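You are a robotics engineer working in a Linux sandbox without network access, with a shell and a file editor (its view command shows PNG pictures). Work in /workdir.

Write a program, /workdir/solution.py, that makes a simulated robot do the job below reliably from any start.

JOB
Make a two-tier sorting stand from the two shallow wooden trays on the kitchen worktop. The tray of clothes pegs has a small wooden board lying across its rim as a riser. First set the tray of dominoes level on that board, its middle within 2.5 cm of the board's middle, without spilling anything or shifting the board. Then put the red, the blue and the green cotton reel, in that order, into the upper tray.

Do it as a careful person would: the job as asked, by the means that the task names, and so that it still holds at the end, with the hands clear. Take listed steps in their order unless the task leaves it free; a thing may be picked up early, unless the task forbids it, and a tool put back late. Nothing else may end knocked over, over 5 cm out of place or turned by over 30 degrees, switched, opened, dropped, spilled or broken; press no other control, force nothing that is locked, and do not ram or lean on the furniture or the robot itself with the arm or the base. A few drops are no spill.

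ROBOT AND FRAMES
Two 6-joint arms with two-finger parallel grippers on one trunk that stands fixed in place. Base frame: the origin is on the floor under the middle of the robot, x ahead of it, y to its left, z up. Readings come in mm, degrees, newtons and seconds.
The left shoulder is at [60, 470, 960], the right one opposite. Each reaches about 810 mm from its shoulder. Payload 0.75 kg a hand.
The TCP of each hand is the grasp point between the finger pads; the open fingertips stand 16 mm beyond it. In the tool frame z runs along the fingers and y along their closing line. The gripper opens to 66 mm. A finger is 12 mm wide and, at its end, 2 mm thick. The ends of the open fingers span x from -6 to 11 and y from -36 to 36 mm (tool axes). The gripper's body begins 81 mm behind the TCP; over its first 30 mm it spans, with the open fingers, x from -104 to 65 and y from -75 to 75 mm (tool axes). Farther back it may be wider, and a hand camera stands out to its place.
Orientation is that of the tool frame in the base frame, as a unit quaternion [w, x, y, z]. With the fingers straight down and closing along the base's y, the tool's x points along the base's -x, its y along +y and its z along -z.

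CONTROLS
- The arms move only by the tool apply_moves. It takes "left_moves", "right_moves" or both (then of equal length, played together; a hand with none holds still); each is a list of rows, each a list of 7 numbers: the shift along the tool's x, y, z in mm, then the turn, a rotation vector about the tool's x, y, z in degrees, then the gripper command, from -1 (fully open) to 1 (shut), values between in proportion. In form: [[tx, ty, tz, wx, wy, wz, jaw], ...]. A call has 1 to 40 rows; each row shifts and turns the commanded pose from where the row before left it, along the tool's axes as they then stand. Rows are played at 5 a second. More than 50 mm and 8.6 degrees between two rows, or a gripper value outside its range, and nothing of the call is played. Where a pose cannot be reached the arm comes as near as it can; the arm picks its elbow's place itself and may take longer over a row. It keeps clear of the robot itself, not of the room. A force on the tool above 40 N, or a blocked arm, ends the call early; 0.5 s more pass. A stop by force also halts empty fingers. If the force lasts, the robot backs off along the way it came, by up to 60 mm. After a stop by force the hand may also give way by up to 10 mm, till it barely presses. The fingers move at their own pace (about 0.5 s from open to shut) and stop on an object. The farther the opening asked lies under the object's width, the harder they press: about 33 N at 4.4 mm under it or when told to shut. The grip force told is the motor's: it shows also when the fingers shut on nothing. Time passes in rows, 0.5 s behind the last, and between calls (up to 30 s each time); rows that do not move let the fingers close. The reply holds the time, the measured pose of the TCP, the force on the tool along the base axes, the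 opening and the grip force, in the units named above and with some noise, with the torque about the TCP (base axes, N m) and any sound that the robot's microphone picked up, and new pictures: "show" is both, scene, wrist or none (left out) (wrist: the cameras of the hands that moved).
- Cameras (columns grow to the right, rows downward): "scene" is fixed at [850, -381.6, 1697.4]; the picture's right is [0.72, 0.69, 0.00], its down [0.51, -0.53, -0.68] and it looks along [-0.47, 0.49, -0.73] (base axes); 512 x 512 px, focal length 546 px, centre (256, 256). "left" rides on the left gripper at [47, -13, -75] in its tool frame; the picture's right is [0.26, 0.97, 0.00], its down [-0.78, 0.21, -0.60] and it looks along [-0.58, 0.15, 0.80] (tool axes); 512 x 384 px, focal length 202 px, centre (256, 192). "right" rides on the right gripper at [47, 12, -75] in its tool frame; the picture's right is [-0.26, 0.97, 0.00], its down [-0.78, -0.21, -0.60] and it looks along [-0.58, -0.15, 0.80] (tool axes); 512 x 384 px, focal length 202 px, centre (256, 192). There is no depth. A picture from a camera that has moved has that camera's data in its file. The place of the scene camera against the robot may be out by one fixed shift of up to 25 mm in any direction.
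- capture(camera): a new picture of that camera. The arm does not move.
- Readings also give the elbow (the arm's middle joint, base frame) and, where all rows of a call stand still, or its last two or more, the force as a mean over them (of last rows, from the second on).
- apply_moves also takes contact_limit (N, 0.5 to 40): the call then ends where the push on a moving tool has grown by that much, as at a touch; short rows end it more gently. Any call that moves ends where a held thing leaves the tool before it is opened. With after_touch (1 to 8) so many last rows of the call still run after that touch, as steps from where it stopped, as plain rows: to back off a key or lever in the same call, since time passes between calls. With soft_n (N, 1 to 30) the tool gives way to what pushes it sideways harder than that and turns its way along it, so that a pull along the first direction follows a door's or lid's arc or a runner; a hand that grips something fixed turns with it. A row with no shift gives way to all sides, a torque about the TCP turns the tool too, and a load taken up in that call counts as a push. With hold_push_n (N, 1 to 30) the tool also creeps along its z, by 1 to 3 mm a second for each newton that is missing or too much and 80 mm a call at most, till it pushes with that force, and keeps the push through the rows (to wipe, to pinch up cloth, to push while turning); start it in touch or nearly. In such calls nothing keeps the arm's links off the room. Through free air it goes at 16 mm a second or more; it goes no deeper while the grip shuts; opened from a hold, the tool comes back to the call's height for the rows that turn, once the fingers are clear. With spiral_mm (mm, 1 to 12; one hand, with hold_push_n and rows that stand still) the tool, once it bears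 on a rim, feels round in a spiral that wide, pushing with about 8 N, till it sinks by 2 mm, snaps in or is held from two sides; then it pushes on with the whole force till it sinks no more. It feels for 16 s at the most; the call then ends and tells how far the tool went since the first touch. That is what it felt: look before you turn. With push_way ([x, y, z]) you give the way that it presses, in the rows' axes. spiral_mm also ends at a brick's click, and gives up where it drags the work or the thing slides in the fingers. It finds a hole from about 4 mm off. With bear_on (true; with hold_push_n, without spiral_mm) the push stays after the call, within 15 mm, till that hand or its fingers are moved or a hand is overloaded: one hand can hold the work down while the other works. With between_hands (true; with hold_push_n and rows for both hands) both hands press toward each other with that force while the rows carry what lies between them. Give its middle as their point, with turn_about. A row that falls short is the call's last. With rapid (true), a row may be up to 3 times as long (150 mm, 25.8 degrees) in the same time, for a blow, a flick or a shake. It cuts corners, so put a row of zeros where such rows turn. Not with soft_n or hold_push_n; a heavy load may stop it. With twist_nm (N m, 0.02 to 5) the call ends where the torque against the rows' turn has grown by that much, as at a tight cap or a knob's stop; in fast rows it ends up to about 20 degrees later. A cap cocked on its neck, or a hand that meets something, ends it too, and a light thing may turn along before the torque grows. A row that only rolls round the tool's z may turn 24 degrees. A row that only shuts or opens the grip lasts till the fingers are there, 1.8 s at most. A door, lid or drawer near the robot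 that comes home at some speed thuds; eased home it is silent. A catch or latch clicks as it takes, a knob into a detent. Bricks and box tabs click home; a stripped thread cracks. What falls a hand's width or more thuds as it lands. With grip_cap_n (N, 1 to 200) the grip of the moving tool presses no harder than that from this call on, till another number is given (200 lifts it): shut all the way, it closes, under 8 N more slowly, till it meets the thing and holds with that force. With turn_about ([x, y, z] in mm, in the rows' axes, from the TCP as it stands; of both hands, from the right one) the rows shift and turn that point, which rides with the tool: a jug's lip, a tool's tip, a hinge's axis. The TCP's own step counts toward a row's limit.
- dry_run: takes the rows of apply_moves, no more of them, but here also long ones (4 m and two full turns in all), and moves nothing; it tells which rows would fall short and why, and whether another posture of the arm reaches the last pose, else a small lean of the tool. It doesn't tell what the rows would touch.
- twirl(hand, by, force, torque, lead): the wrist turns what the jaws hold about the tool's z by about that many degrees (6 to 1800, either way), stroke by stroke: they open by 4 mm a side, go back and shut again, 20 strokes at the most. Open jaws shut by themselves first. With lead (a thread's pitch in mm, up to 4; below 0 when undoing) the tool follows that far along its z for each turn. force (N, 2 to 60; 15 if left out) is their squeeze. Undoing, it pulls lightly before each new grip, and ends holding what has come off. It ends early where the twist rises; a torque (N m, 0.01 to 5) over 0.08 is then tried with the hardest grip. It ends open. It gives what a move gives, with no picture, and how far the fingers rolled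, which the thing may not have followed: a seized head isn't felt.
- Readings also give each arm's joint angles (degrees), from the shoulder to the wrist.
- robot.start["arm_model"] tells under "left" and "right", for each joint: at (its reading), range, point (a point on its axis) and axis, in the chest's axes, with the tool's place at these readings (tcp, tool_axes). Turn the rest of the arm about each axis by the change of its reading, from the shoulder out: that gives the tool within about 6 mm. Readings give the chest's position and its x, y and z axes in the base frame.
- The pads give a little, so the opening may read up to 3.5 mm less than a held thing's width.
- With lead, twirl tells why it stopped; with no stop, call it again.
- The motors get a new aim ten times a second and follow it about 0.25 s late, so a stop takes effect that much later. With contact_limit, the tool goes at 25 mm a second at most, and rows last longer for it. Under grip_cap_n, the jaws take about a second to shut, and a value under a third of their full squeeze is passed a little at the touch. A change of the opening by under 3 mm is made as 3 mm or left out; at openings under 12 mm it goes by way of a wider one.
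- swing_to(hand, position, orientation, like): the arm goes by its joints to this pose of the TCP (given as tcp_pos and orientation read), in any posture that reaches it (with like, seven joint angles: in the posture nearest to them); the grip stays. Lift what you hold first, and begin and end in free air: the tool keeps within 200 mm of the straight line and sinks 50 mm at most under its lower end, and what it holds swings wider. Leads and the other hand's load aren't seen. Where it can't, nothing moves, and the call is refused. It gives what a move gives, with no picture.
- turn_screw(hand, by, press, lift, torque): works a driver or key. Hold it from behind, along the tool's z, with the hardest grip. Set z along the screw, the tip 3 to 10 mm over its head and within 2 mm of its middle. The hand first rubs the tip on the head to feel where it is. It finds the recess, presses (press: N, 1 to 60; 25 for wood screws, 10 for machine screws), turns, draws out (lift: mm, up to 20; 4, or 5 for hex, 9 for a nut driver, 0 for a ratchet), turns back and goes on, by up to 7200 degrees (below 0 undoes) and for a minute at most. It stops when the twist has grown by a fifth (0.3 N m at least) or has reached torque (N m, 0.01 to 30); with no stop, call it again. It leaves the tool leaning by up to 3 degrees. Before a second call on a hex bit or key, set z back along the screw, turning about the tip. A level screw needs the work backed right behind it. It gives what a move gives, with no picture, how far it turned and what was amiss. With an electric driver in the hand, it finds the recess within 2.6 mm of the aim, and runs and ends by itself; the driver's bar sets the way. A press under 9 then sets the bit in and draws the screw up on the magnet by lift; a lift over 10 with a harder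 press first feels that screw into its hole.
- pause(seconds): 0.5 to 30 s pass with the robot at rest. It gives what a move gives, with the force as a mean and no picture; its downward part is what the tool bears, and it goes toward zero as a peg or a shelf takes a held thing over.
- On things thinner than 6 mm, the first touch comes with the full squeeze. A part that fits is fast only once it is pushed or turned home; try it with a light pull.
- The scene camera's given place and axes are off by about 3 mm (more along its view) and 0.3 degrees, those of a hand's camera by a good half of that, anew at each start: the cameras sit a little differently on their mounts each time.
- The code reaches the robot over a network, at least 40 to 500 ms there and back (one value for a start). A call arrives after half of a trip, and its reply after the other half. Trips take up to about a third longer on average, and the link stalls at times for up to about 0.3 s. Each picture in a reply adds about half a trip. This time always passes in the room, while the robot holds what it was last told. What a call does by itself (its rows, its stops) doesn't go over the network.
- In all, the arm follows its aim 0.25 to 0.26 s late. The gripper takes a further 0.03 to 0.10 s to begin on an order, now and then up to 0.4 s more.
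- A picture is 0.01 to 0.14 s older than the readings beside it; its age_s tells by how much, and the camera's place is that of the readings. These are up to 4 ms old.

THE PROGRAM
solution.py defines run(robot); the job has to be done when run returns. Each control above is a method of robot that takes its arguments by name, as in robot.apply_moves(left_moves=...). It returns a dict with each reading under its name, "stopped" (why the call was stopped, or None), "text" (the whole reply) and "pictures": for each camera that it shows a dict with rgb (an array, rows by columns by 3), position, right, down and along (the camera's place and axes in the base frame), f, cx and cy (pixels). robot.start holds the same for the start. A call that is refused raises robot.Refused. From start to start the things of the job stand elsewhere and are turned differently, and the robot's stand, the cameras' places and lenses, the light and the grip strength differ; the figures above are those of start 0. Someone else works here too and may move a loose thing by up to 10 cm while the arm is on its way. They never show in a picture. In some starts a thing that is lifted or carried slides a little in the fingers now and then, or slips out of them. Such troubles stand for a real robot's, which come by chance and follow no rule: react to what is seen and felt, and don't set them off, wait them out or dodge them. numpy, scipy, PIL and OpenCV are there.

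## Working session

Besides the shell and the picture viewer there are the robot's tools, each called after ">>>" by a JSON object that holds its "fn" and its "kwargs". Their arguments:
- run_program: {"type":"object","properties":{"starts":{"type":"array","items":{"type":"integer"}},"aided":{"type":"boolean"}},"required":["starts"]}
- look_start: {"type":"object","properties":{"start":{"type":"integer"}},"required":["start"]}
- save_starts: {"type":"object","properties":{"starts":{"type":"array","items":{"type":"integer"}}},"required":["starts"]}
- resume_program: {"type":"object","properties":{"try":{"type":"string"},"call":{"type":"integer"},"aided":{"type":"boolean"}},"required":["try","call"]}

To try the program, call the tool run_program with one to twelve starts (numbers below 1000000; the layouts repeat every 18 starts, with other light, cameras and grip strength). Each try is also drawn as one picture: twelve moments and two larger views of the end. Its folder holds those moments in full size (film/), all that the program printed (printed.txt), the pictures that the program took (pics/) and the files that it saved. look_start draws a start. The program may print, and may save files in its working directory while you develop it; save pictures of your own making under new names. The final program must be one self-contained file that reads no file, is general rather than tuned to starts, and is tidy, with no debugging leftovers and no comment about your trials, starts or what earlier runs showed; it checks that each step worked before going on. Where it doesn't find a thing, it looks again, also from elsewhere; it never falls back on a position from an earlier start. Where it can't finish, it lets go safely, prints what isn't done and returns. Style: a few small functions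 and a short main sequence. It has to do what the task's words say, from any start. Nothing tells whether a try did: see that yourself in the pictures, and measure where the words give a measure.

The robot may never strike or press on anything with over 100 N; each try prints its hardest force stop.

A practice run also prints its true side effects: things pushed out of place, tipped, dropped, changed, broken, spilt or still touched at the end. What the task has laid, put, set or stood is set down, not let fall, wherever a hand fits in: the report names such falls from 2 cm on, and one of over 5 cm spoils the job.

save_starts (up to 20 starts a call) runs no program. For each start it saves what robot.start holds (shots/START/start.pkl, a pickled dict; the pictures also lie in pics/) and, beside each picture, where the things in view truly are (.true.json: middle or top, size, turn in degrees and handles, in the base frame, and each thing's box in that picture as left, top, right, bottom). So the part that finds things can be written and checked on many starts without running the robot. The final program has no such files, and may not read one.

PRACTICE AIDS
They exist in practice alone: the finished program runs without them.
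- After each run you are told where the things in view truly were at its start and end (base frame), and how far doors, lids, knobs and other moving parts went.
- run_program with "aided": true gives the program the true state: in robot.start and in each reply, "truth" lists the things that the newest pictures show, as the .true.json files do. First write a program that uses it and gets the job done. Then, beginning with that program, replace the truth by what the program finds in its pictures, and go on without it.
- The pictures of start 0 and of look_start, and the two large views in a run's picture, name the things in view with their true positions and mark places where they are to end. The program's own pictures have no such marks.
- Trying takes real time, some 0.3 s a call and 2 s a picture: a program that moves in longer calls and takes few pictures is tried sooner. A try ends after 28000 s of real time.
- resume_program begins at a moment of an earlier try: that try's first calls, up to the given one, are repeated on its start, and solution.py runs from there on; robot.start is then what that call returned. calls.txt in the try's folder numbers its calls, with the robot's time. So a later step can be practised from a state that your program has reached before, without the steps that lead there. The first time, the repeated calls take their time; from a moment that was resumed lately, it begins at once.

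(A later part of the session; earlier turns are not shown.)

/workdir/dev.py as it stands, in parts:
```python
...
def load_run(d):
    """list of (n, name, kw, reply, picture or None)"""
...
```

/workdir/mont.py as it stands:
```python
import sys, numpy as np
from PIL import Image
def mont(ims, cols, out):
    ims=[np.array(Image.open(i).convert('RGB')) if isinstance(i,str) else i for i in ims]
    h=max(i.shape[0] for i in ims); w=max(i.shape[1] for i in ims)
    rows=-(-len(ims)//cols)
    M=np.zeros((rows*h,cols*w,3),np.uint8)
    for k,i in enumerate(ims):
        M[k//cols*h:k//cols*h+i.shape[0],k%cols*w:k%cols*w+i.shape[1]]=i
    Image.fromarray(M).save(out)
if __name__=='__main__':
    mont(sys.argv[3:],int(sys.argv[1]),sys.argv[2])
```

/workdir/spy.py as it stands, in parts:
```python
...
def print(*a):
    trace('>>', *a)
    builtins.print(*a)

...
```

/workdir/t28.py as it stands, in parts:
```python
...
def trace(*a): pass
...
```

```bash
cd /workdir && cat src/e_tray.py
```

```text
# ---------------------------------------------------------------- the scene

def trusted(fit, least=0.6):
    frame, share, count = fit
    trace('   fit %.2f %d' % (share, count))
    return frame if share > least and count > 60 else None


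def refind(view, shape, last, others):
    """The best fit at the last known pose or, unless that is beyond doubt, anywhere around it."""
    slack = (40, 40, 1.5, 0.3, 0.3, 20)
    fit = refine(view, shape, last, others, slack)
    if fit[1] > 0.85 and fit[2] > 120:
        return fit
    return best_fit([fit, locate(view, shape, last, others, 120, range(-40, 41, 5), slack)])


class Scene:
    """The arms, and where the things were last seen. All poses are as the scene camera places them."""

    def __init__(self, robot):
        self.robot = robot
        self.left, self.right = Arm(robot, 'left'), Arm(robot, 'right')
        self.base = self.tray = None
        self.reels = {}

    def view(self):
        return View(self.robot.capture(camera='scene')['pictures']['scene'])

    def park(self):
        self.left.park()
        self.right.park()

    def find(self, shape, others, parked):
        """Finds a tray in the picture with the arms parked. Failing that, the hands' cameras tell where to look."""
        frame = trusted(search(parked, shape, others))
        for arm, y in ((self.left, 300), (self.right, -30), (self.left, 100)):
            if frame is not None:
                break
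            point = np.array([400, y, WORKTOP + 120])
            arm.travel(arm.lookout(point, arm.heading_to(point)), 20)
            hint = search(arm.view(), shape, others, LOOSE)[0]
            if hint is not None:
                guess = pose([*hint[:2, 3], WORKTOP], turn(z=yaw_of(hint)))
                frame = trusted(best_fit(locate(view, shape, guess, others, 60, range(-12, 13, 4))
                                         for view in (parked, self.view())))
            arm.park()
        return frame

    def survey(self):
        """Looks for both trays afresh."""
        self.park()
        view = self.view()
        base = self.find(BASE_SHAPE, [], view)
        tray = None if base is None else self.find(TRAY_SHAPE, [(BASE_SHAPE, base)], view)
        if tray is not None:
            self.base, self.tray = base, tray
        return tray is not None

    def follow(self):
        """Looks where the standing trays are now. False if the domino tray isn't seen near its last place."""
        view, apart = self.view(), distance(self.tray, self.base)
        heights = [RISER_TOP] * int(apart < PEG_TRAY[1]) + [0] * int(apart > BOARD[0] / 2)
        guesses = [pose([*self.tray[:2, 3], self.base[2, 3] + height], turn(z=yaw_of(self.tray))) for height in heights]
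        tray = trusted(best_fit(refind(view, TRAY_SHAPE, guess, [(BASE_SHAPE, self.base)]) for guess in guesses))
        self.tray = self.tray if tray is None else tray
        self.follow_base(view)
        return tray is not None

    def follow_base(self, view):
        base = trusted(refind(view, BASE_SHAPE, self.base, [(TRAY_SHAPE, self.tray)]))
        self.base = self.base if base is None else base
        trace('follow base', None if base is None else base[:3, 3], 'tray', self.tray[:3, 3], turn_of(self.tray[:3, :3]))

    def seat(self):
        """Where the domino tray is to stand: in the middle of the board and square to it."""
        quarters = round((yaw_of(self.tray) - yaw_of(self.base)) / 90)
        return pose(self.base[:3, 3] + RISER_TOP * UP, turn(z=yaw_of(self.base) + 90 * quarters))

    def is_up(self):
        return self.tray[2, 3] > self.base[2, 3] + RISER_TOP / 2

    def is_stacked(self):
        return self.is_up() and distance(self.tray, self.seat()) < 20 and tilt_of(self.tray) < 3


# ---------------------------------------------------------------- the domino tray

LEFT_WALL, NEAR_WALL = 90, 180
RIM_DEPTH, SAFE_DEPTH, LIFT_DEPTH = 13.0, 17.0, 28.0  # of the TCP below the rim
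WALL_OPENING, WALL_RELEASE, WALL_FIT = 58.0, 24.0, 13.0  # deep down, wide fingers would shove the dominoes
HEADROOM = 35.0
DROOP = 200.0  # degrees that the pinched tray hangs down, times the squeeze in N


def wall_grip(tray, facing):
    """The pinch on the middle of the wall that faces that way."""
    quarters = round((facing - yaw_of(tray)) / 90)
    out = TRAY[quarters % 2] / 2 - WALL / 2
    along, heading = (8, -90) if facing == LEFT_WALL else (0, 90)
    return levelled(tray) @ pose(axes=turn(z=90 * quarters)) @ pose([out, along, TRAY[2] - RIM_DEPTH], leaning(heading, 25))


def holds_wall(arm):
    return arm.width == 0 and 2 < arm.opening < 14


def take_tray(scene, facing, depth):
    """Pinches a wall of the standing domino tray with the left hand. Backs off if the tray is moved meanwhile."""
    def stays():
        return scene.follow() and distance(astride, wall_grip(scene.tray, facing)) < 8

    arm, astride = scene.left, wall_grip(scene.tray, facing)
    arm.width = WALL_OPENING
    aligned = scene.is_up() or (arm.travel(arm.lookout(scene.tray[:3, 3] + 30 * UP, 0), 15) and stays()
                                and arm.align(TRAY_SHAPE, scene.tray, [(BASE_SHAPE, scene.base)]))
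    if not (aligned and arm.travel(drawn_back(astride, 60), 4) and stays()):
        return False
    if (arm.go(astride, 3, speed=50, contact_limit=20) or arm.is_at(astride, 8)) and stays():
        arm.fingers(WALL_FIT)
        arm.land(moved(astride, (RIM_DEPTH - depth) * UP), 25)
        arm.fingers(0)
        if holds_wall(arm):
            scene.follow()
            return True
    arm.let_go(max(arm.width, WALL_RELEASE))
    return False


def slide_tray(scene, shift):
    arm = scene.left
    hold = np.linalg.inv(arm.tool) @ scene.tray
    arm.go(moved(arm.tool, shift), 6, speed=50)
    scene.tray = moved(scene.tray, (arm.tool @ hold - scene.tray)[:3, 3] * [1, 1, 0])


def slide_clear(scene):
    """Slides the pinched tray sideways, if need be, so that it can be lifted past the board."""
    corners = carry(np.linalg.inv(scene.base) @ scene.tray, grid(*slab(TRAY)[0].T))
    side = np.sign(corners[:, 1].mean())
    lack = 25 - ((side * corners[:, 1]).min() - BOARD[1] / 2)
    if lack > 4:
        slide_tray(scene, side * lack * scene.base[:3, 1])


def draw_forward(scene):
    """Slides the tray by its near wall till it is abreast of the peg tray, away from the tall things at the back."""
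    if take_tray(scene, NEAR_WALL, RIM_DEPTH):
        slide_clear(scene)
        slide_tray(scene, [scene.base[0, 3] - scene.tray[0, 3], 0, 0])
        scene.left.let_go(WALL_OPENING)


def domino_shades(view):
    """The pattern of light and dark in a picture from the hand, and where the black fingers don't hide it."""
    clear = cv2.erode(cv2.dilate(view.rgb.max(2), np.ones((13, 13))), np.ones((25, 25))) > 60
    return cv2.GaussianBlur(view.logs[..., 2], (0, 0), 3), clear.astype(np.float32)


class Pinch:
    """The domino tray in the left hand. How it hangs there shows in where the hand's camera sees the dominoes."""

    def __init__(self, scene):
        self.scene, self.arm, self.camera = scene, scene.left, scene.left.view()
        self.home, self.first_tool = scene.tray, self.arm.tool
        self.pivot = pose(carry(self.first_tool, [0, 0, 5]), self.home[:3, :3])
        self.points = carry(self.home, grid(range(-108, 109, 3), range(-87, 88, 3), [FLOOR + DOMINO]))
        sights = self.points - self.camera.eye
        depth, _ = first_hits([(TRAY_SHAPE, self.home)], self.camera.eye, unit(sights))
        self.points = self.points[depth > np.linalg.norm(sights, axis=1)]
        self.slip = np.zeros(6)
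        self.shades, self.clear = self.seen(domino_shades(self.camera), self.slip)
        self.slip[3:] = unit(np.cross(UP, carry(np.linalg.inv(self.pivot), self.home[:3, 3])))
        self.slip *= DROOP / max(self.arm.squeeze, 15)

    def slipped(self, slip):
        return self.pivot @ pose(slip[:3], turn(*slip[3:])) @ np.linalg.inv(self.pivot)

    def seen(self, maps, slip):
        pixels = self.camera.project(carry(self.slipped(slip), self.points))
        return sample(maps[0], pixels), sample(maps[1], pixels) * self.camera.inside(pixels)

    @property
    def hold(self):
        return np.linalg.inv(self.first_tool) @ self.slipped(self.slip) @ self.home

    @property
    def depth(self):
        return TRAY[2] - np.linalg.inv(self.hold)[2, 3]

    def watch(self):
        """Measures how far the tray has slid and sagged in the fingers."""
        def misfit(slip):
            shades, clear = self.seen(maps, slip)
            spread = np.cov(shades, self.shades, aweights=clear * self.clear + 1e-6)
            overlap = clear @ self.clear / (self.clear.sum() + 1)
            likeness = min(2 * overlap, 1) * spread[0, 1] / np.sqrt(spread[0, 0] * spread[1, 1] + 1e-12)
            return (slip[:3] @ across_wall) ** 2 / 200 - likeness

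        maps, across_wall = domino_shades(self.arm.view()), self.first_tool[:3, 1] @ self.home[:3, :3]
        starts = [self.slip * [1, 1, 1, k, k, k] - slide * np.eye(6)[2] for slide in (0, 8, 16, 24) for k in (0.2, 1.2)]
        best = min((minimize(misfit, start, method='Nelder-Mead',
                             options={'initial_simplex': start + 3 * np.eye(7, 6), 'xatol': 0.2, 'fatol': 0.002})
                    for start in starts), key=lambda result: result.fun)
        if best.fun < -0.6:
            self.slip = best.x
        trace('watch %.2f' % -best.fun, best.x, 'depth %.0f' % self.depth)

    def bring(self, goal, within=6, speed=60):
        """Moves the tray to that pose and sees where it has got to. False if it fell short or was lost."""
        arm, scene = self.arm, self.scene
        for _ in range(4):
            arm.glide(*arm.miss(goal @ np.linalg.inv(self.hold)), speed)
            scene.tray = arm.tool @ self.hold
            if not holds_wall(arm):
                return False
            self.watch()
            arrived = arm.is_at(goal @ np.linalg.inv(self.hold), within)
            if arrived:
                break
        view = scene.view()
        seen = trusted(locate(view, TRAY_SHAPE, arm.tool @ self.hold, [(BASE_SHAPE, scene.base)], 18, (-4, 0, 4),
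                              (20, 20, 6, 6, 6, 10)), 0.5)
        if seen is not None:
            arm.is_truly_at(seen @ np.linalg.inv(self.hold))
        scene.tray = arm.tool @ self.hold
        scene.follow_base(view)
        return arrived

    def set_down(self, resting):
        """Lowers the tray to that pose, turning the hand back as the tray stops hanging in it."""
        arm, scene = self.arm, self.scene
        goal = resting @ np.linalg.inv(self.hold)
        arm.land(moved(goal, 10 * UP), 30)
        arm.land(moved(goal, -2 * UP, unit(np.cross(UP, goal[:3, 1])) * np.degrees(np.arcsin(goal[2, 1])) / 2), 20)
        scene.tray = resting


def carry_to_seat(scene, pinch):
    """Lifts the tray, keeps it level and brings it just above the middle of the board. False if it has to go back."""
    home = levelled(pinch.home)
    for rise, speed in ((20, 30), (scene.seat()[2, 3] + HEADROOM - home[2, 3], 60)):
        if not pinch.bring(moved(home, rise * UP), speed=speed) or pinch.depth < SAFE_DEPTH:
            return False
    for _ in range(4):
        pinch.bring(moved(scene.seat(), HEADROOM * UP), 8)
        if not holds_wall(pinch.arm) or distance(scene.tray, scene.seat()) < 10 and tilt_of(scene.tray) < 4:
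            break
    return holds_wall(pinch.arm) and distance(scene.tray, scene.seat()) < 20


def lift_onto_board(scene):
    arm = scene.left
    if not take_tray(scene, LEFT_WALL, LIFT_DEPTH):
        return
    if not scene.is_up():
        slide_clear(scene)
    pinch = Pinch(scene)
    if carry_to_seat(scene, pinch):
        pinch.set_down(scene.seat())
    elif holds_wall(arm):
        if distance(scene.tray, pinch.home) > 15:
            pinch.bring(pose([*pinch.home[:2, 3], scene.tray[2, 3]], pinch.home[:3, :3]))
        pinch.set_down(pinch.home)
    arm.let_go(WALL_RELEASE)
    arm.park()


def stack_trays(scene):
    for _ in range(8):
        if not (scene.tray is not None and scene.follow() or scene.survey()):
            continue
        trace('placed', distance(scene.tray, scene.seat()))
        if scene.is_stacked():
            return True
        if not scene.is_up() and scene.tray[0, 3] > scene.base[0, 3] + 60:
            draw_forward(scene)
        else:
            lift_onto_board(scene)
    return False
```

```bash
cd /workdir && cat src/f_place.py src/z_main.py spy.py; cat exp3.py
```

```text
# ---------------------------------------------------------------- room for the hand

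REEL_SHAPE = (slab([28, 28, REEL_HEIGHT], -REEL_HEIGHT / 2), None)
ABOVE_MIDDLE = 10 * UP


def is_standing(reel):
    return abs(reel[2, 2]) > 0.7


def opening_for(reel):
    return 48.0 if is_standing(reel) else 56.0


def hand_points(width):
    """Points on the outside of the right hand, in tool axes: fingers, rail, front bracket and camera."""
    fingers = [[x, side * (width / 2 + y), z]
               for z, front, back, thick in ((16, -6, 11, 3), (0, -9, 13, 8), (-18, -13, 16, 14), (-36, -17, 20, 20),
                                             (-55, -22, 25, 26))
               for x in (front, back) for y in (0, thick) for side in (-1, 1)]
    return np.vstack([fingers, grid([-35, 0, 35], range(-75, 76, 15), [-81, -111]),
                      grid([-60, -85, -110], [-33, 0, 33], [-95, -130]), grid([40, 53], [0, 12, 25], [-70]),
                      grid([65], [0, 12, 25], [-80])])


def clearance(grip, hand, boxes):
    """The least distance between the points of the hand and the (box, pose) pairs, on its way in along its fingers."""
    points = carry(grip, np.vstack([hand - [0, 0, back] for back in (0, 12, 25, 45, 70)]))
    least = np.inf
    for box, frame in boxes:
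        local = (points - frame[:3, 3]) @ frame[:3, :3]
        outside = np.maximum(box[0] - local, local - box[1])
        least = min(least, (np.linalg.norm(np.maximum(outside, 0), axis=1) + np.minimum(outside.max(1), 0)).min())
    return least


def obstacles(scene, colour):
    """The solid parts of the stand, other than its floors, and the other reels."""
    bodies = [(BASE_SHAPE, scene.base), (TRAY_SHAPE, scene.tray)]
    bodies += [(REEL_SHAPE, reel) for name, reel in scene.reels.items() if name != colour]
    return [(box, frame) for (boxes, _), frame in bodies for box in boxes if box[1][2] - box[0][2] > FLOOR]


def hover_over(grip):
    return drawn_back(moved(grip, 50 * UP), 15)


def best_grip(scene, colour, points, lean, reel=None):
    """The grip at one of these points with most room round the hand, and that room. It is square to a lying reel."""
    arm, boxes, hand = scene.right, obstacles(scene, colour), hand_points(opening_for(scene.reels[colour]))
    options = []
    for point, swerve in itertools.product(points, range(-30, 61, 10)):
        grip = pose(point, leaning(arm.heading_to(point) + swerve, lean))
        askew = 0 if reel is None else abs(reel[:3, 2] @ grip[:3, 1])
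        if max(arm.stretch(grip), arm.stretch(drawn_back(grip, 75))) < 0 and not 0.3 < askew < 0.95:
            room = min(clearance(grip, hand, boxes), 14)
            strain = max(arm.stretch(hover_over(grip)) + 15, 0)
            far = np.linalg.norm(arm.from_shoulder(point))
            options.append((room - 0.02 * abs(swerve) + 0.02 * far - 0.1 * strain, room, grip))
    return max(options, key=lambda option: option[0], default=(0, -np.inf, None))[1:]


def tray_spots(scene, colour):
    """Free places for the TCP with the reel set down on the dominoes, in the part of the tray that the board bears."""
    height = FLOOR + DOMINO + REEL_RESTS[0 if is_standing(scene.reels[colour]) else 1][2, 3]
    spots = carry(scene.tray, grid(range(-54, 37, 18), range(-54, 55, 18), [height])) + ABOVE_MIDDLE
    return [spot for spot in spots
            if all(distance(pose(spot), reel) > 45 for name, reel in scene.reels.items() if name != colour)]


def leans_for(arm, point):
    """Leans of the hand, the first of them the least with which it comfortably reaches the point."""
    reaching = [lean for lean in range(25, 41, 5) if arm.stretch(pose(point, leaning(arm.heading_to(point), lean))) < 0]
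    return sorted(range(15, 46, 5), key=lambda lean: abs(lean - min(reaching, default=40) - 1))


def plan_grip(scene, colour):
    """A grip on the reel whose lean also serves for setting it into the tray, or None if there is none."""
    reel, best = scene.reels[colour], (-8, None)
    for lean in leans_for(scene.right, scene.tray[:3, 3] + 45 * UP):
        room, grip = best_grip(scene, colour, [reel[:3, 3] + ABOVE_MIDDLE], lean, reel)
        if room > best[0]:
            room = min(room, best_grip(scene, colour, tray_spots(scene, colour), lean)[0])
        if room > best[0]:
            best = room, grip
        if best[0] >= 12:
            break
    trace('plan', colour, '%.0f' % best[0])
    return best[1]


# ---------------------------------------------------------------- the reels

def is_in_tray(scene, reel):
    place = carry(np.linalg.inv(scene.tray), reel[:3, 3])
    return bool(np.all(abs(place[:2]) < TRAY[:2] / 2 - WALL - 8) and 0 < place[2] < TRAY[2])


def reel_in_tray(scene, view, colour):
    reel, score = spot_reel(view, colour, scene.tray[:3, 3] + (FLOOR + DOMINO) * UP, 108)
    trace('in tray?', colour, None if reel is None else reel[:3, 3] - scene.tray[:3, 3], '%.2f' % score)
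    return (reel, score) if score > 0 and is_in_tray(scene, reel) else (None, 0.0)


def reel_on_worktop(scene, view, colour):
    reel, score = spot_reel(view, colour, scene.base[:3, 3] + [30, -220, 0], 270)
    trace('on worktop?', colour, None if reel is None else reel[:3, 3], '%.2f' % score)
    return (reel, score) if score > 0 and distance(reel, scene.base) > PEG_TRAY[1] / 2 else (None, 0.0)


def views_of_reels(scene, with_scene_camera):
    """Pictures to look for reels in: from the scene camera, and then from the right hand at several places."""
    arm = scene.right
    if with_scene_camera:
        arm.park()
        yield scene.view()
    arm.width = WIDE
    for shift in ([0, -200, 0], [-50, -330, 0], [120, -260, 0], [0, 0, RISER_TOP + 30]):
        point = scene.base[:3, 3] + shift
        arm.travel(arm.lookout(point, arm.heading_to(point), (20, 30, 40)), 20)
        yield arm.view()


def find_reel(scene, colour, with_scene_camera):
    """Looks for the reel on the worktop and in the tray till it is sure of it, and keeps the best sighting."""
    best = None, 0.12
    for view in views_of_reels(scene, with_scene_camera):
        best = max(best, reel_on_worktop(scene, view, colour), reel_in_tray(scene, view, colour), key=lambda seen: seen[1])
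        if best[1] > SURE:
            break
    if best[0] is not None:
        scene.reels[colour] = best[0]
    return best[0] is not None


def note_reels(scene, view):
    """Takes note of the reels that this picture shows on the worktop, where they are new or have been moved."""
    for colour in HUES:
        last = scene.reels.get(colour)
        if last is None or not is_in_tray(scene, last):
            reel, score = reel_on_worktop(scene, view, colour)
            if score > LIKELY and last is None or score > SURE and distance(reel, last) > 25:
                scene.reels[colour] = reel


def correct_grip(scene, colour, grip):
    """The grip put right by a look from the hand, or None if the reel is gone from there or another is in the way."""
    view, last = scene.right.view(), scene.reels[colour]
    reel, score = spot_reel(view, colour, np.array([*last[:2, 3], scene.base[2, 3]]), 130)
    trace('close', colour, None if reel is None else (reel - last)[:3, 3], '%.2f' % score, '' if reel is None or is_standing(reel) else 'lying')
    if score < LIKELY:
        del scene.reels[colour]
        return None
    if distance(reel, last) > 25 or abs(reel[:3, 2] @ last[:3, 2]) < 0.9:
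        scene.reels[colour] = reel
        return None
    note_reels(scene, view)
    return moved(grip, (reel - last)[:3, 3])


def take_reel(scene, colour):
    """Closes in on the reel by sight and grips it."""
    arm, planned = scene.right, plan_grip(scene, colour)
    arm.width = opening = opening_for(scene.reels[colour])
    if planned is None or not arm.travel(drawn_back(planned, 75), 8):
        del scene.reels[colour]
        return False
    for back, speed in ((38, 60), (0, 40)):
        grip = correct_grip(scene, colour, planned)
        if grip is None or not arm.go(drawn_back(grip, back), 3, speed=speed):
            break
    else:
        arm.fingers(0)
        if holds_reel(arm):
            return True
    arm.let_go(opening)
    return False


def holds_reel(arm):
    return arm.width == 0 and 18 < arm.opening < 42


def domino_support(view, points):
    """For each point, level with the dominoes' faces, the share of a reel's foot that they would bear there."""
    foot = np.vstack([radius * circle(12) for radius in (6, 11, 14)]) @ np.eye(2, 3)
    pixels = view.project(points[:, None] + foot)
    light = sample(cv2.morphologyEx(view.rgb[..., 2], cv2.MORPH_CLOSE, np.ones((13, 13))), pixels)
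    low, high = np.percentile(light, [5, 95])
    return (np.clip((light - low) / (high - low + 1) * 3 - 1, 0, 1) * view.inside(pixels)).mean(1)


def lower_reel(scene, colour, put, hold):
    """Sets the held reel down from its hover over that place, on a domino near by and allowing for any slide."""
    arm, boxes, hand = scene.right, obstacles(scene, colour), hand_points(opening_for(scene.reels[colour]))
    view, shifts = arm.view(), grid(range(-18, 19, 3), range(-18, 19, 3), [0])
    support = domino_support(view, [*put[:2, 3], scene.tray[2, 3] + FLOOR + DOMINO] + shifts)
    cramp = [max(14 - clearance(moved(put, shift), hand, boxes), 0) + max(arm.stretch(moved(put, shift)) + 15, 0) / 2
             for shift in shifts]
    shift = shifts[np.argmax(support - 0.0004 * (shifts ** 2).sum(1) - 0.03 * np.array(cramp))]
    trace('domino', shift, '%.2f' % support[np.all(shifts == shift, 1)][0], 'cramp %.0f' % np.array(cramp)[np.all(shifts == shift, 1)][0])
    put = moved(put, shift + reel_slide(view, colour, arm.tool @ hold) * UP)
    arm.land(moved(put, -2 * UP), 35)


def put_reel(scene, colour):
    """Sets the held reel into the upper tray or, if the hand can't get there, back where it was."""
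    arm, reel, taken = scene.right, scene.reels[colour], scene.right.tool
    hold = np.linalg.inv(taken) @ pose(taken[:3, 3] - ABOVE_MIDDLE, reel[:3, :3])
    scene.follow()
    _, put = best_grip(scene, colour, tray_spots(scene, colour), 180 - tilt_of(taken))
    trace('put', None if put is None else put[:3, 3] - scene.tray[:3, 3])
    arrived = put is not None and any(arm.travel(hover_over(put), 8) for _ in range(3) if holds_reel(arm))
    if arrived and holds_reel(arm):
        lower_reel(scene, colour, put, hold)
    elif holds_reel(arm):
        arm.travel(moved(taken, 25 * UP))
        arm.land(taken, 25)
    was_held, scene.reels[colour] = holds_reel(arm), arm.tool @ hold
    arm.let_go(opening_for(reel))
    seen, score = reel_in_tray(scene, arm.view(), colour)
    if score > LIKELY:
        scene.reels[colour] = seen
    elif not find_reel(scene, colour, True) and not was_held:
        del scene.reels[colour]


def move_reel(scene, colour):
    for attempt in range(8):
        if colour in scene.reels or find_reel(scene, colour, attempt % 3 != 2):
            if is_in_tray(scene, scene.reels[colour]):
                return True
            if take_reel(scene, colour):
                put_reel(scene, colour)
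    return False


def ready_right_hand(scene):
    """Finds the true pose of the right hand from a look at the upper tray."""
    arm, middle = scene.right, scene.tray[:3, 3] + 30 * UP
    arm.offset = scene.left.offset
    return any(arm.travel(arm.lookout(middle, arm.heading_to(middle) + swerve), 15)
               and arm.align(TRAY_SHAPE, scene.tray, [(BASE_SHAPE, scene.base)]) for swerve in (0, 20, -20))


# ---------------------------------------------------------------- the job

def do_job(scene, undone):
    """Takes the steps in their order, and strikes each off the list once it is seen to be done."""
    if not stack_trays(scene):
        return
    undone.pop(0)
    note_reels(scene, scene.view())
    ready_right_hand(scene)
    for colour in HUES:
        if not move_reel(scene, colour):
            return
        undone.pop(0)
    scene.park()
    if not stack_trays(scene):
        undone.append('the domino tray no longer stands on the middle of the board')


def stand_down(scene):
    """Sets down whatever a hand still holds, and takes both hands clear."""
    for arm in (scene.left, scene.right):
        if arm.width == 0:
            arm.glide((WORKTOP - arm.tool[2, 3]) * UP, speed=25, contact_limit=15)
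            arm.let_go(WIDE)
        arm.park()


def run(robot):
    scene = Scene(robot)
    undone = ['the domino tray is not on the board'] + [f'the {colour} reel is not in the upper tray' for colour in HUES]
    try:
        do_job(scene, undone)
    except robot.Refused as refusal:
        print('The robot refused a move:', refusal)
    stand_down(scene)
    print('Not done: ' + '; '.join(undone) if undone else 'Done.')

import pickle, builtins
np.set_printoptions(precision=1, suppress=True, linewidth=220)
TRACE = open('trace.txt', 'w')

def trace(*a):
    builtins.print(*a, file=TRACE, flush=True)

def print(*a):
    trace('>>', *a)
    builtins.print(*a)

class Spy:
    """Development wrapper: logs each call with the truth."""
    def __init__(self, robot):
        self._r, self.start, self.Refused, self.n, self.truth, self.log = robot, robot.start, robot.Refused, 0, {}, []
        self._truth(robot.start)
    def _truth(self, r):
        tr = r.get('truth') or []
        for name in {t['name'] for t in tr}:
            self.truth[name] = [t for t in tr if t['name'] == name]
    def tray(self):
        t = self.truth.get('domino box')
        return '' if not t else 'TRAY %s yaw %d tilt %s' % (np.array(t[0]['centre']).astype(int), t[0]['yaw'] + 90, t[0]['tilt'])
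    def reels(self):
        return ' '.join('%s%s' % (np.array(t['centre']).astype(int), 't%d' % t['tilt'] if t['tilt'] else '') for t in self.truth.get('cotton reel', []))
    def __getattr__(self, name):
        def call(**kw):
            r = getattr(self._r, name)(**kw)
            self.n += 1
            self._truth(r)
            self.log.append((self.n, name, {k: v for k, v in kw.items() if not k.endswith('moves')}, {k: v for k, v in r.items() if k not in ('pictures', 'text')}))
            side = kw.get('hand') or ('left' if 'left_moves' in kw else 'right' if 'right_moves' in kw else None)
            if side and side + '_tcp_pos' in r:
                w, x, y, z = r[side + '_orientation']
                R = Rotation.from_quat([x, y, z, w]).as_matrix()
                extra = self.tray() if side == 'left' else self.reels()
                trace(' #%d %.0fs %s' % (self.n, r['time_s'], side[0]), np.round(r[side + '_tcp_pos']).astype(int), 'z', np.round(R[:, 2] * 57.3).astype(int), 'F', np.round(r[side + '_ft_force']).astype(int),
                      'op', r[side + '_opening'], round(r[side + '_finger_force']), ('STOP ' + r['stopped'][:70]) if r['stopped'] else '', extra)
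                known = ('time_s', 'left', 'right', 'chest')
                for line in r['text'].split('\n'):
                    if not line.startswith(known + ('stop',)): trace('      TEXT', line)
            else:
                trace(' #%d %s' % (self.n, name), kw.get('camera', ''), self.tray() if name == 'pause' else '')
            pickle.dump(self.log, open('log.pkl', 'wb'))
            return r
        return call


# ---------------------------------------------------------------- the job

def do_job(scene, undone):
    """Takes the steps in their order, and strikes each off the list once it is seen to be done."""
    if not stack_trays(scene):
        return
    undone.pop(0)
    note_reels(scene, scene.view())
    ready_right_hand(scene)
    for colour in HUES:
        if not move_reel(scene, colour):
            return
        undone.pop(0)
    scene.park()
    if not stack_trays(scene):
        undone.append('the domino tray no longer stands on the middle of the board')


def stand_down(scene):
    """Sets down whatever a hand still holds, and takes both hands clear."""
    for arm in (scene.left, scene.right):
        if arm.width == 0:
            arm.glide((WORKTOP - arm.tool[2, 3]) * UP, speed=25, contact_limit=15)
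            arm.let_go(WIDE)
        arm.park()


def run(robot):
    scene = Scene(robot)
    undone = ['the domino tray is not on the board'] + [f'the {colour} reel is not in the upper tray' for colour in HUES]
    try:
        do_job(scene, undone)
    except robot.Refused as refusal:
        print('The robot refused a move:', refusal)
    stand_down(scene)
    print('Not done: ' + '; '.join(undone) if undone else 'Done.')


_run = run
def run(robot):
    import traceback
    # test of the recovery paths: off-centre first placement, reels let go on the way
    global put_reel, lower_reel
    state = {'off': True, 'red': True, 'blue': True}
    real_down, real_put, real_lower = Pinch.set_down, put_reel, lower_reel
    def set_down(self, resting):
        if state['off']:
            state['off'] = False
            resting = moved(resting, [-8, 30, 0], [0, 0, 4])
        real_down(self, resting)
    Pinch.set_down = set_down
    def put(scene, colour):
        if colour == 'red' and state['red']:
            state['red'] = False
            arm = scene.right
            arm.go(moved(arm.tool, 35 * UP) @ pose(axes=turn(y=-28)), 15)
            arm.fingers(50); arm.fingers(0)
        real_put(scene, colour)
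    def lower(scene, colour, put, hold):
        if colour == 'blue' and state['blue']:
            state['blue'] = False
            scene.right.fingers(50); scene.right.fingers(0)
            return
        real_lower(scene, colour, put, hold)
    put_reel, lower_reel = put, lower
    try:
        _run(Spy(robot))
    except Exception:
        trace(traceback.format_exc()); print("CRASH")
```

```bash
cd /workdir && cat dev.py tr.py rep.py | head -120; ls runs | tail -20; grep -n -v '^ #' runs/021_start112/trace.txt | sed -n 1,200p | cut -c1-170 | tail -70
```

```text
import pickle, json, glob, sys, time
import numpy as np, cv2
from mont import mont
for f in sorted(glob.glob('/workdir/src/[a-y]_*.py')):
    exec(compile(open(f).read(), f, 'exec'))
np.set_printoptions(precision=1, suppress=True, linewidth=200)
def load_start(i):
    s=pickle.load(open(f'/workdir/shots/{i}/start.pkl','rb'))
    T={}
    for c in ['scene','left','right']:
        for t in json.load(open(f'/workdir/shots/{i}/pics/000_{c}.true.json'))['things']:
            T[(t['name'],tuple(t['centre']))]=t
    return s,list(T.values())
def true_poses(T):
    d=[t for t in T if t['name']=='domino box'][0]; b=[t for t in T if t['name']=='bare bread board'][0]
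    return pose(np.array(d['centre'])-[0,0,30],turn(z=d['yaw']+90)), pose(np.array(b['centre'])-[0,0,68],turn(z=b['yaw']+90))
def draw(view, bodies, k=2, others=(), im=None):
    if im is None: im=cv2.resize(view.rgb.astype(np.uint8),None,fx=k,fy=k,interpolation=cv2.INTER_CUBIC)
    for j,(sh,fr) in enumerate(bodies):
        pts,nr=visible_edges(view,sh,fr,[b for i,b in enumerate(bodies) if i!=j]+list(others))
        if len(pts)==0: continue
        px=view.project(carry(fr,pts)); off,st=edge_offsets(view,px,nr,2)
        for p,o,s in zip(px,off,st):
            cv2.circle(im,tuple(np.round(((p+.5)*k-.5)*16).astype(int)),16,(0,255,0) if abs(o)<1 and s>5 else (255,0,0),-1,shift=4)
    return im
def load_pic(d,n,c):
    from PIL import Image
    p=json.load(open(f'{d}/pics/{n:03d}_{c}.json')); p['rgb']=np.array(Image.open(f'{d}/pics/{n:03d}_{c}.png').convert('RGB')); return p
def load_run(d):
    """list of (n, name, kw, reply, picture or None)"""
    log=pickle.load(open(d+'/log.pkl','rb'))
    import os,re
    pics=sorted(f for f in os.listdir(d+'/pics') if f.endswith('.png') and not f.startswith('000'))
    out=[];k=0
    for n,name,kw,r in log:
        p=None
        if name=='capture':
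            p=load_pic(d,int(pics[k][:3]),kw['camera']); k+=1
        out.append((n,name,kw,r,p))
    return out
def reading(r,side):
    w,x,y,z=r[side+'_orientation']
    return pose(r[side+'_tcp_pos'],Rotation.from_quat([x,y,z,w]).as_matrix())
import sys,pickle,numpy as np
from scipy.spatial.transform import Rotation
log=pickle.load(open(sys.argv[1]+'/log.pkl','rb')); a,b=int(sys.argv[2]),int(sys.argv[3]); T={}
for n,name,kw,r in log:
    tr=r.get('truth') or []
    for nm in {t['name'] for t in tr}: T[nm]=[t for t in tr if t['name']==nm]
    if a<=n<=b and 'right_tcp_pos' in r:
        w,x,y,z=r['right_orientation']; R=Rotation.from_quat([x,y,z,w]).as_matrix()
        t=T['domino box'][0]; reels=T.get('cotton reel',[])
        near=min(reels,key=lambda q:np.linalg.norm(np.array(q['centre'])-r['right_tcp_pos']))
        print(n,np.round(r['right_tcp_pos']).astype(int),np.round(R[:,2]*57.3).astype(int),'F',np.round(r['right_ft_force']).astype(int),'el %d'%r['right_joint angles'][3],'op %d'%r['right_opening'],'tray',np.array(t['centre']).astype(int),int(t['yaw']+90),t['tilt'],'reel',np.array(near['centre']).astype(int),near['tilt'],'STOP' if r['stopped'] else '')
"""Per-run digest from the aided truth."""
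import sys,pickle,glob,re,numpy as np
for d in sorted(glob.glob('runs/%s_start*'%sys.argv[1]),key=lambda d:int(d.split('start')[1])):
    log=pickle.load(open(d+'/log.pkl','rb')); tr=open(d+'/trace.txt').read()
    first={};last={};notes=[];up=None;prev=None;maxtilt=0;rel=[]
    for n,name,kw,r in log:
        for t in r.get('truth') or []:
            if t['name']!='cotton reel': first.setdefault(t['name'],t); last[t['name']]=t
        if 'domino box' in last: maxtilt=max(maxtilt,last['domino box']['tilt'])
        if r.get('stopped'): notes.append('#%d %s'%(n,r['stopped'][17:62]))
        if 'right_opening' in r:
            if up is None and 'right_moves' not in kw and name=='apply_moves' and r['right_tcp_pos'][1]>-450 and 'domino box' in last and last['domino box']['centre'][2]>1000: up=np.array(last['domino box']['centre'])
            reels=[t for t in r.get('truth') or [] if t['name']=='cotton reel']
            if reels and prev is not None and prev[0]>10 and r['right_finger_force']<3: rel.append('%d'%(prev[1]-1013))
            if reels: prev=(r['right_finger_force'],min(reels,key=lambda t:np.linalg.norm(np.array(t['centre'])-r['right_tcp_pos']))['centre'][2])
    s='%s L%d'%(d.split('start')[1],int(d.split('start')[1])%18)
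    if 'domino box' in last:
        b0,b1,t1=(np.array(x['centre']) for x in (first['bare bread board'],last['bare bread board'],last['domino box']))
        s+=' off %s board %s nudged %s maxtilt %d release %s'%((t1-b1)[:2].astype(int),(b1-b0)[:2].astype(int),None if up is None else (t1-up)[:2].astype(int),maxtilt,','.join(rel))
    dep=re.findall(r'watch (\S+).*depth (\S+)',tr)
    s+=' depth %s corr>%s'%('/'.join(x[1] for x in dep),min([x[0] for x in dep],default='-'))
    s+=' slide %s'%','.join(x.split()[-1].split('.')[0] for x in re.findall(r'slide \w+ \S+ \[(.*)\]',tr))
    s+=' plans %d'%len(re.findall(r'^plan',tr,re.M))+' '+' '.join(re.findall(r'^>> (.*)',tr,re.M))
    print(s,notes or '')
018_start119
018_start120
018_start121
018_start122
018_start123
018_start124
018_start125
019_start114
019_start116
019_start118
019_start120
019_start123
020_start108
020_start112
020_start119
020_start120
021_start108
021_start112
021_start117
021_start122
108:   fit 0.84 244
109:   fit 0.88 207
110:follow base [375.8 -11.7 909.3] tray [ 368.2   19.8 1001.4] [1.2 0.4 4.2]
113:watch 1.00 [-0.2 -0.1  0.   6.6 -1.1  1.8] depth 29
115:   fit 0.78 235
116:   fit 0.94 239
117:follow base [375.8 -11.7 909.4] tray [ 365.2   23.1 1021.8] [-0.3 -0.3  3.1]
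120:watch 1.00 [-0.2 -0.1  0.1  6.7 -1.2  1.9] depth 29
123:watch 1.00 [-0.  -0.1 -0.2  6.5 -1.1  1.8] depth 29
125:   fit 0.83 239
126:   fit 0.88 199
127:follow base [375.8 -11.5 909.4] tray [ 375.   -10.5 1020.9] [-0.3  0.2 -0.1]
142:   fit 0.84 259
143:   fit 0.70 139
144:follow base [375.7 -11.6 909.4] tray [375.4 -10.8 985.5] [-0.   0.1 -1.4]
145:placed 0.8362740587050688
147:on worktop? red [ 506.1 -163.   928.4] 0.84
148:on worktop? blue [ 331.7 -337.9  928.4] 0.42
149:on worktop? green [ 339.8 -177.3  928.4] 0.63
152:align right 0.84 204 10 offset [ 5.5 17.4  6.6] skew [-2.4 -0.5  0.6]
153:plan red 14
157:close red [-3.1 -1.6  0. ] 1.00 
158:on worktop? red [ 503.  -165.1  928.4] 0.98
159:on worktop? blue [ 533.1 -159.4  923.4] 0.14
160:on worktop? green None 0.00
163:close red [-2.5 -0.7  0. ] 1.00 
164:on worktop? red [ 503.4 -163.1  928.4] 1.00
165:on worktop? blue [ 537.6 -157.6  923.4] 0.10
166:on worktop? green [ 570.2 -118.1  923.4] 0.00
175:   fit 0.85 260
176:   fit 0.65 122
177:follow base [375.7 -11.7 909.5] tray [375.5 -10.8 985.6] [-0.   0.1 -1.5]
178:put [36.9 35.1 41.9]
182:in tray? red [60.1 86.  27. ] 0.05
186:on worktop? red [ 519.  -117.8  923.5] 0.96
187:in tray? red [-102. -108.   27.] 0.02
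188:plan red -3
193:close red [-20.1  78.1  -0. ] 0.21 lying
197:plan red -4
203:close red [26.7 29.5  0. ] 0.09 lying
210:on worktop? red [ 526.5 -120.7  923.5] 0.73
211:in tray? red [-105.   -87.2   27. ] 0.02
212:plan red -3
216:close red [-22.   96.9  -0. ] 0.14 lying
223:on worktop? red [ 526.6 -120.6  923.5] 0.70
224:in tray? red [-105.  -105.3   27. ] 0.01
225:plan red -3
230:close red [-26.7  85.2   0. ] 0.17 lying
239:on worktop? red [ 511.7 -120.   923.5] 0.58
240:in tray? red [-24.2  64.3  27. ] 0.14
241:plan red 1
246:close red [ 9.4 -0.7  0. ] 0.35 lying
247:on worktop? red [ 522.6 -121.7  923.5] 0.33
248:on worktop? blue [ 353.3 -128.1  928.5] 0.08
249:on worktop? green None 0.00
252:close red [12.9  0.6  0. ] 0.31 lying
255:plan red -2
261:close red [-36.7  98.7   0. ] 0.18 lying
268:on worktop? red [ 526.6 -120.6  923.5] 0.69
269:in tray? red [-102. -105.   27.] 0.03
270:plan red -3
274:close red [-7.5  5.1  0. ] 0.28 lying
275:on worktop? red [ 522.7 -117.5  923.5] 0.51
276:on worktop? blue [ 504.7 -117.9  923.5] 0.07
277:on worktop? green None 0.00
282:close red [-5.3  5.3  0. ] 0.37 lying
283:on worktop? red [ 521.3 -114.5  923.5] 0.33
284:on worktop? blue [ 537.9 -145.   923.5] 0.09
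285:on worktop? green [ 585.8 -132.5  923.5] 0.00
292:>> Not done: the red reel is not in the upper tray; the blue reel is not in the upper tray; the green reel is not in the upper tray
```

```bash
cd /workdir && grep -n -v '^ #' runs/021_start108/trace.txt | cut -c1-170 | tail -90; ls runs/021_start108 runs/021_start108/pics | head -80
```

```text
155:   fit 0.86 241
156:   fit 0.73 132
157:follow base [513.1   9.2 907.1] tray [ 513.7    7.7 1022.3] [-0.4 -0.4 -0.5]
171:   fit 0.87 261
172:   fit 0.61 102
173:follow base [512.8   9.2 907.2] tray [512.4  11.1 983. ] [-0.   0.  -0.2]
174:placed 1.8756780098121053
176:on worktop? red [ 551.2 -236.1  926.2] 0.75
177:on worktop? blue [ 459.  -222.9  926.2] 0.52
178:on worktop? green [ 615.4 -186.8  926.2] 0.24
185:align right 0.80 212 10 offset [-11.1  -8.6   3.4] skew [-4.6  1.1 -0.5]
186:plan red 14
191:close red [-12.2   9.1   0. ] 0.93 
192:on worktop? red [ 539.5 -226.8  926.2] 0.90
193:on worktop? blue [ 650.3 -168.9  921.2] 0.06
194:on worktop? green [ 605.2 -183.4  926.2] 0.20
198:close red [-10.1   9.7  -0. ] 0.78 
199:on worktop? red [ 541.  -226.6  926.2] 0.75
200:on worktop? blue [ 667.4 -192.5  926.2] 0.07
201:on worktop? green [ 597.1 -175.8  926.2] 0.54
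208:   fit 0.88 264
209:   fit 0.62 105
210:follow base [512.7   9.2 907.2] tray [512.5  11.1 983. ] [-0.   0.  -0.2]
211:put [36.2 53.9 42. ]
215:in tray? red None 0.00
219:on worktop? red [ 599.5 -224.8  921.2] 0.90
220:in tray? red [  98.5 -103.6   32. ] 0.05
221:plan red 3
226:close red [-1.3  4.9  0. ] 0.25 lying
227:on worktop? red [ 596.7 -221.2  921.2] 0.35
228:on worktop? blue [ 618.6 -156.6  921.2] 0.07
229:on worktop? green [ 607.5 -186.2  926.2] 0.28
233:close red [2. 1. 0.] 0.10 lying
242:on worktop? red [ 584.7 -232.6  921.2] 0.25
243:in tray? red [-15.   31.1  27. ] 0.09
248:on worktop? red [ 570.6 -241.4  921.2] 0.21
249:in tray? red [-30.6 -57.9  27. ] 0.04
254:on worktop? red [ 586.9 -230.3  921.2] 0.27
255:in tray? red [104.3 -84.9  32. ] 0.16
259:on worktop? red [ 589.4 -227.1  921.2] 0.47
260:in tray? red [ 93.8 -39.1  32. ] 0.11
261:plan red 12
265:close red [8.  8.4 0. ] 0.27 lying
266:on worktop? red [ 597.  -214.2  921.2] 0.12
267:on worktop? blue [ 693.7 -229.   921.2] 0.02
268:on worktop? green [ 605.  -184.2  926.2] 0.48
272:close red [84.4 86.   5. ] 0.07 
280:on worktop? red [ 599.5 -224.8  921.2] 0.90
281:in tray? red [  96. -105.   32.] 0.04
282:plan red 3
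287:close red [-1.6  4.7  0. ] 0.19 lying
294:on worktop? red [ 599.5 -224.8  921.2] 0.90
295:in tray? red [  95.9 -105.1   32. ] 0.04
296:plan red 3
301:close red [-1.   4.8  0. ] 0.33 lying
302:on worktop? red [ 597.  -225.7  921.2] 0.19
303:on worktop? blue [ 619.  -156.9  921.2] 0.06
304:on worktop? green [ 607.3 -186.1  926.2] 0.28
308:close red [2.  2.5 0. ] 0.12 lying
316:on worktop? red [ 584.8 -232.3  921.2] 0.26
317:in tray? red [-12.9  21.5  27. ] 0.10
322:on worktop? red [ 571.  -240.9  921.2] 0.19
323:in tray? red [-6.9 -7.8 27. ] 0.04
328:on worktop? red [ 585.  -229.1  921.2] 0.38
329:in tray? red [102.2 -87.6  32. ] 0.17
333:on worktop? red [ 589.5 -227.3  921.2] 0.44
334:in tray? red [ 93.3 -39.1  32. ] 0.11
335:plan red 12
339:close red [ 8.   8.5 -0. ] 0.22 lying
340:on worktop? red [ 596.7 -219.9  921.2] 0.31
341:on worktop? blue [ 620.7 -150.8  921.2] 0.01
342:on worktop? green [ 604.3 -184.7  926.2] 0.36
346:close red [11.1  2.1  0. ] 0.08 lying
354:on worktop? red [ 599.5 -224.8  921.2] 0.90
355:in tray? red [ 102. -105.   32.] 0.03
356:plan red 3
361:close red [-1.   4.7  0. ] 0.31 lying
362:on worktop? red [ 597.6 -218.2  921.2] 0.18
363:on worktop? blue [ 617.7 -161.9  921.2] 0.04
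364:on worktop? green [ 606.8 -186.4  926.2] 0.26
368:close red [ 2.   2.5 -0. ] 0.12 lying
376:on worktop? red [ 599.6 -224.8  921.2] 0.90
377:in tray? red [ 103.3 -103.2   32. ] 0.03
378:plan red 2
383:close red [-1.   4.8 -0. ] 0.29 lying
384:on worktop? red [ 596.7 -222.7  921.2] 0.35
385:on worktop? blue [ 619.3 -156.9  921.2] 0.06
386:on worktop? green [ 607.5 -186.2  926.2] 0.26
390:close red [2.  2.2 0. ] 0.11 lying
397:>> Not done: the red reel is not in the upper tray; the blue reel is not in the upper tray; the green reel is not in the upper tray
runs/021_start108:
calls.txt
film
film.png
log.pkl
pics
printed.txt
solution.py
trace.txt

runs/021_start108/pics:
000_left.json
000_left.png
000_right.json
000_right.png
000_scene.json
000_scene.png
003_scene.json
003_scene.png
006_scene.json
006_scene.png
007_left.json
007_left.png
011_scene.json
011_scene.png
013_scene.json
013_scene.png
019_scene.json
019_scene.png
022_left.json
022_left.png
025_left.json
025_left.png
027_left.json
027_left.png
030_left.json
030_left.png
031_scene.json
031_scene.png
033_left.json
033_left.png
035_left.json
035_left.png
038_left.json
038_left.png
039_scene.json
039_scene.png
042_left.json
042_left.png
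044_left.json
044_left.png
045_scene.json
045_scene.png
060_scene.json
060_scene.png
066_scene.json
066_scene.png
071_scene.json
071_scene.png
077_scene.json
077_scene.png
081_scene.json
081_scene.png
088_scene.json
088_scene.png
089_left.json
089_left.png
091_left.json
091_left.png
094_left.json
094_left.png
096_left.json
096_left.png
097_scene.json
097_scene.png
099_left.json
099_left.png
100_scene.json
100_scene.png
102_left.json
```

```bash
cd /workdir && cat mont.py; python3 - <<'E'
import pickle,os,re
for s in (108,112):
    d=f'runs/021_start{s}'
    tr=open(d+'/trace.txt').read().split('\n')
    out=[]
    for i,l in enumerate(tr):
        if l.startswith('close red') and 'lying' in l:
            j=i
            while not re.match(r' #\d+ capture',tr[j]): j-=1
            out.append((int(tr[j].split()[0][1:]),l))
    print(s,out)
    print([f for f in sorted(os.listdir(d+'/pics')) if f.endswith('png')][-50:])
E
```

```text
import sys, numpy as np
from PIL import Image
def mont(ims, cols, out):
    ims=[np.array(Image.open(i).convert('RGB')) if isinstance(i,str) else i for i in ims]
    h=max(i.shape[0] for i in ims); w=max(i.shape[1] for i in ims)
    rows=-(-len(ims)//cols)
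    M=np.zeros((rows*h,cols*w,3),np.uint8)
    for k,i in enumerate(ims):
        M[k//cols*h:k//cols*h+i.shape[0],k%cols*w:k%cols*w+i.shape[1]]=i
    Image.fromarray(M).save(out)
if __name__=='__main__':
    mont(sys.argv[3:],int(sys.argv[1]),sys.argv[2])
108 [(132, 'close red [-1.3  4.9  0. ] 0.25 lying'), (135, 'close red [2. 1. 0.] 0.10 lying'), (157, 'close red [8.  8.4 0. ] 0.27 lying'), (171, 'close red [-1.6  4.7  0. ] 0.19 lying'), (181, 'close red [-1.   4.8  0. ] 0.33 lying'), (184, 'close red [2.  2.5 0. ] 0.12 lying'), (205, 'close red [ 8.   8.5 -0. ] 0.22 lying'), (208, 'close red [11.1  2.1  0. ] 0.08 lying'), (219, 'close red [-1.   4.7  0. ] 0.31 lying'), (222, 'close red [ 2.   2.5 -0. ] 0.12 lying'), (233, 'close red [-1.   4.8 -0. ] 0.29 lying'), (236, 'close red [2.  2.2 0. ] 0.11 lying')]
['066_scene.png', '071_scene.png', '077_scene.png', '081_scene.png', '088_scene.png', '089_left.png', '091_left.png', '094_left.png', '096_left.png', '097_scene.png', '099_left.png', '100_scene.png', '102_left.png', '104_left.png', '105_scene.png', '120_scene.png', '121_scene.png', '123_right.png', '125_right.png', '128_right.png', '133_right.png', '136_right.png', '143_scene.png', '146_right.png', '149_scene.png', '153_right.png', '157_right.png', '165_right.png', '170_right.png', '174_right.png', '178_right.png', '181_right.png', '184_right.png', '192_scene.png', '196_right.png', '203_scene.png', '207_right.png', '210_right.png', '218_right.png', '222_right.png', '227_right.png', '230_right.png', '233_right.png', '236_right.png', '244_scene.png', '248_right.png', '251_right.png', '259_scene.png', '263_right.png', '266_right.png']
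112 [(110, 'close red [-20.1  78.1  -0. ] 0.21 lying'), (118, 'close red [26.7 29.5  0. ] 0.09 lying'), (127, 'close red [-22.   96.9  -0. ] 0.14 lying'), (137, 'close red [-26.7  85.2   0. ] 0.17 lying'), (149, 'close red [ 9.4 -0.7  0. ] 0.35 lying'), (151, 'close red [12.9  0.6  0. ] 0.31 lying'), (158, 'close red [-36.7  98.7   0. ] 0.18 lying'), (167, 'close red [-7.5  5.1  0. ] 0.28 lying'), (171, 'close red [-5.3  5.3  0. ] 0.37 lying')]
['000_scene.png', '003_scene.png', '006_scene.png', '007_left.png', '010_scene.png', '013_scene.png', '019_scene.png', '020_left.png', '022_left.png', '024_left.png', '025_scene.png', '027_left.png', '028_scene.png', '031_left.png', '032_scene.png', '045_scene.png', '051_scene.png', '054_scene.png', '061_scene.png', '062_left.png', '064_left.png', '067_left.png', '069_left.png', '070_scene.png', '072_left.png', '073_scene.png', '075_left.png', '077_left.png', '078_scene.png', '094_scene.png', '095_scene.png', '097_right.png', '101_right.png', '103_right.png', '113_scene.png', '116_right.png', '120_scene.png', '125_right.png', '134_right.png', '140_scene.png', '143_right.png', '150_scene.png', '154_right.png', '163_right.png', '168_right.png', '170_right.png', '178_right.png', '184_scene.png', '187_right.png', '191_right.png']
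```

```bash
cd /workdir && cat > t30.py <<'E'
from dev import *
ims=[]
for s,ns in ((108,(132,135,157,208)),(112,(110,127,149,151,167))):
    R=load_run(f'runs/021_start{s}')
    for n,name,kw,r,p in R:
        if n in ns:
            im=p['rgb'].copy(); cv2.putText(im,f'{s} #{n}',(5,20),0,0.6,(255,255,0),2); ims.append(im)
            print(s,n,[(np.round(t['centre']),t['tilt'],t['yaw']) for t in r.get('truth') if t['name']=='cotton reel'])
mont(ims,3,'dbg/ly.png')
E
python3 t30.py
```

```text
108 132 [(array([ 607., -214.,  919.]), 90, -79.0), (array([ 467., -213.,  924.]), 0, 51.0), (array([ 623., -176.,  924.]), 0, -45.0)]
108 135 [(array([ 607., -214.,  919.]), 90, -79.0), (array([ 467., -213.,  924.]), 0, 51.0), (array([ 623., -176.,  924.]), 0, -45.0)]
108 157 [(array([ 607., -214.,  919.]), 90, -79.0), (array([ 467., -213.,  924.]), 0, 51.0), (array([ 623., -176.,  924.]), 0, -45.0)]
108 208 [(array([ 607., -214.,  919.]), 90, -79.0), (array([ 467., -213.,  924.]), 0, 51.0), (array([ 623., -176.,  924.]), 0, -45.0)]
112 110 [(array([ 513., -136.,  919.]), 90, -21.0), (array([ 328., -357.,  924.]), 0, 62.0), (array([ 336., -197.,  924.]), 0, -93.0)]
112 127 [(array([ 519., -138.,  919.]), 90, -25.0), (array([ 328., -357.,  924.]), 0, 62.0), (array([ 336., -197.,  924.]), 0, -93.0)]
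112 149 [(array([ 519., -138.,  919.]), 90, -25.0), (array([ 328., -357.,  924.]), 0, 62.0), (array([ 336., -197.,  924.]), 0, -93.0)]
112 151 [(array([ 519., -138.,  919.]), 90, -25.0), (array([ 328., -357.,  924.]), 0, 62.0), (array([ 336., -197.,  924.]), 0, -93.0)]
112 167 [(array([ 519., -138.,  919.]), 90, -25.0), (array([ 328., -357.,  924.]), 0, 62.0), (array([ 336., -197.,  924.]), 0, -93.0)]
```

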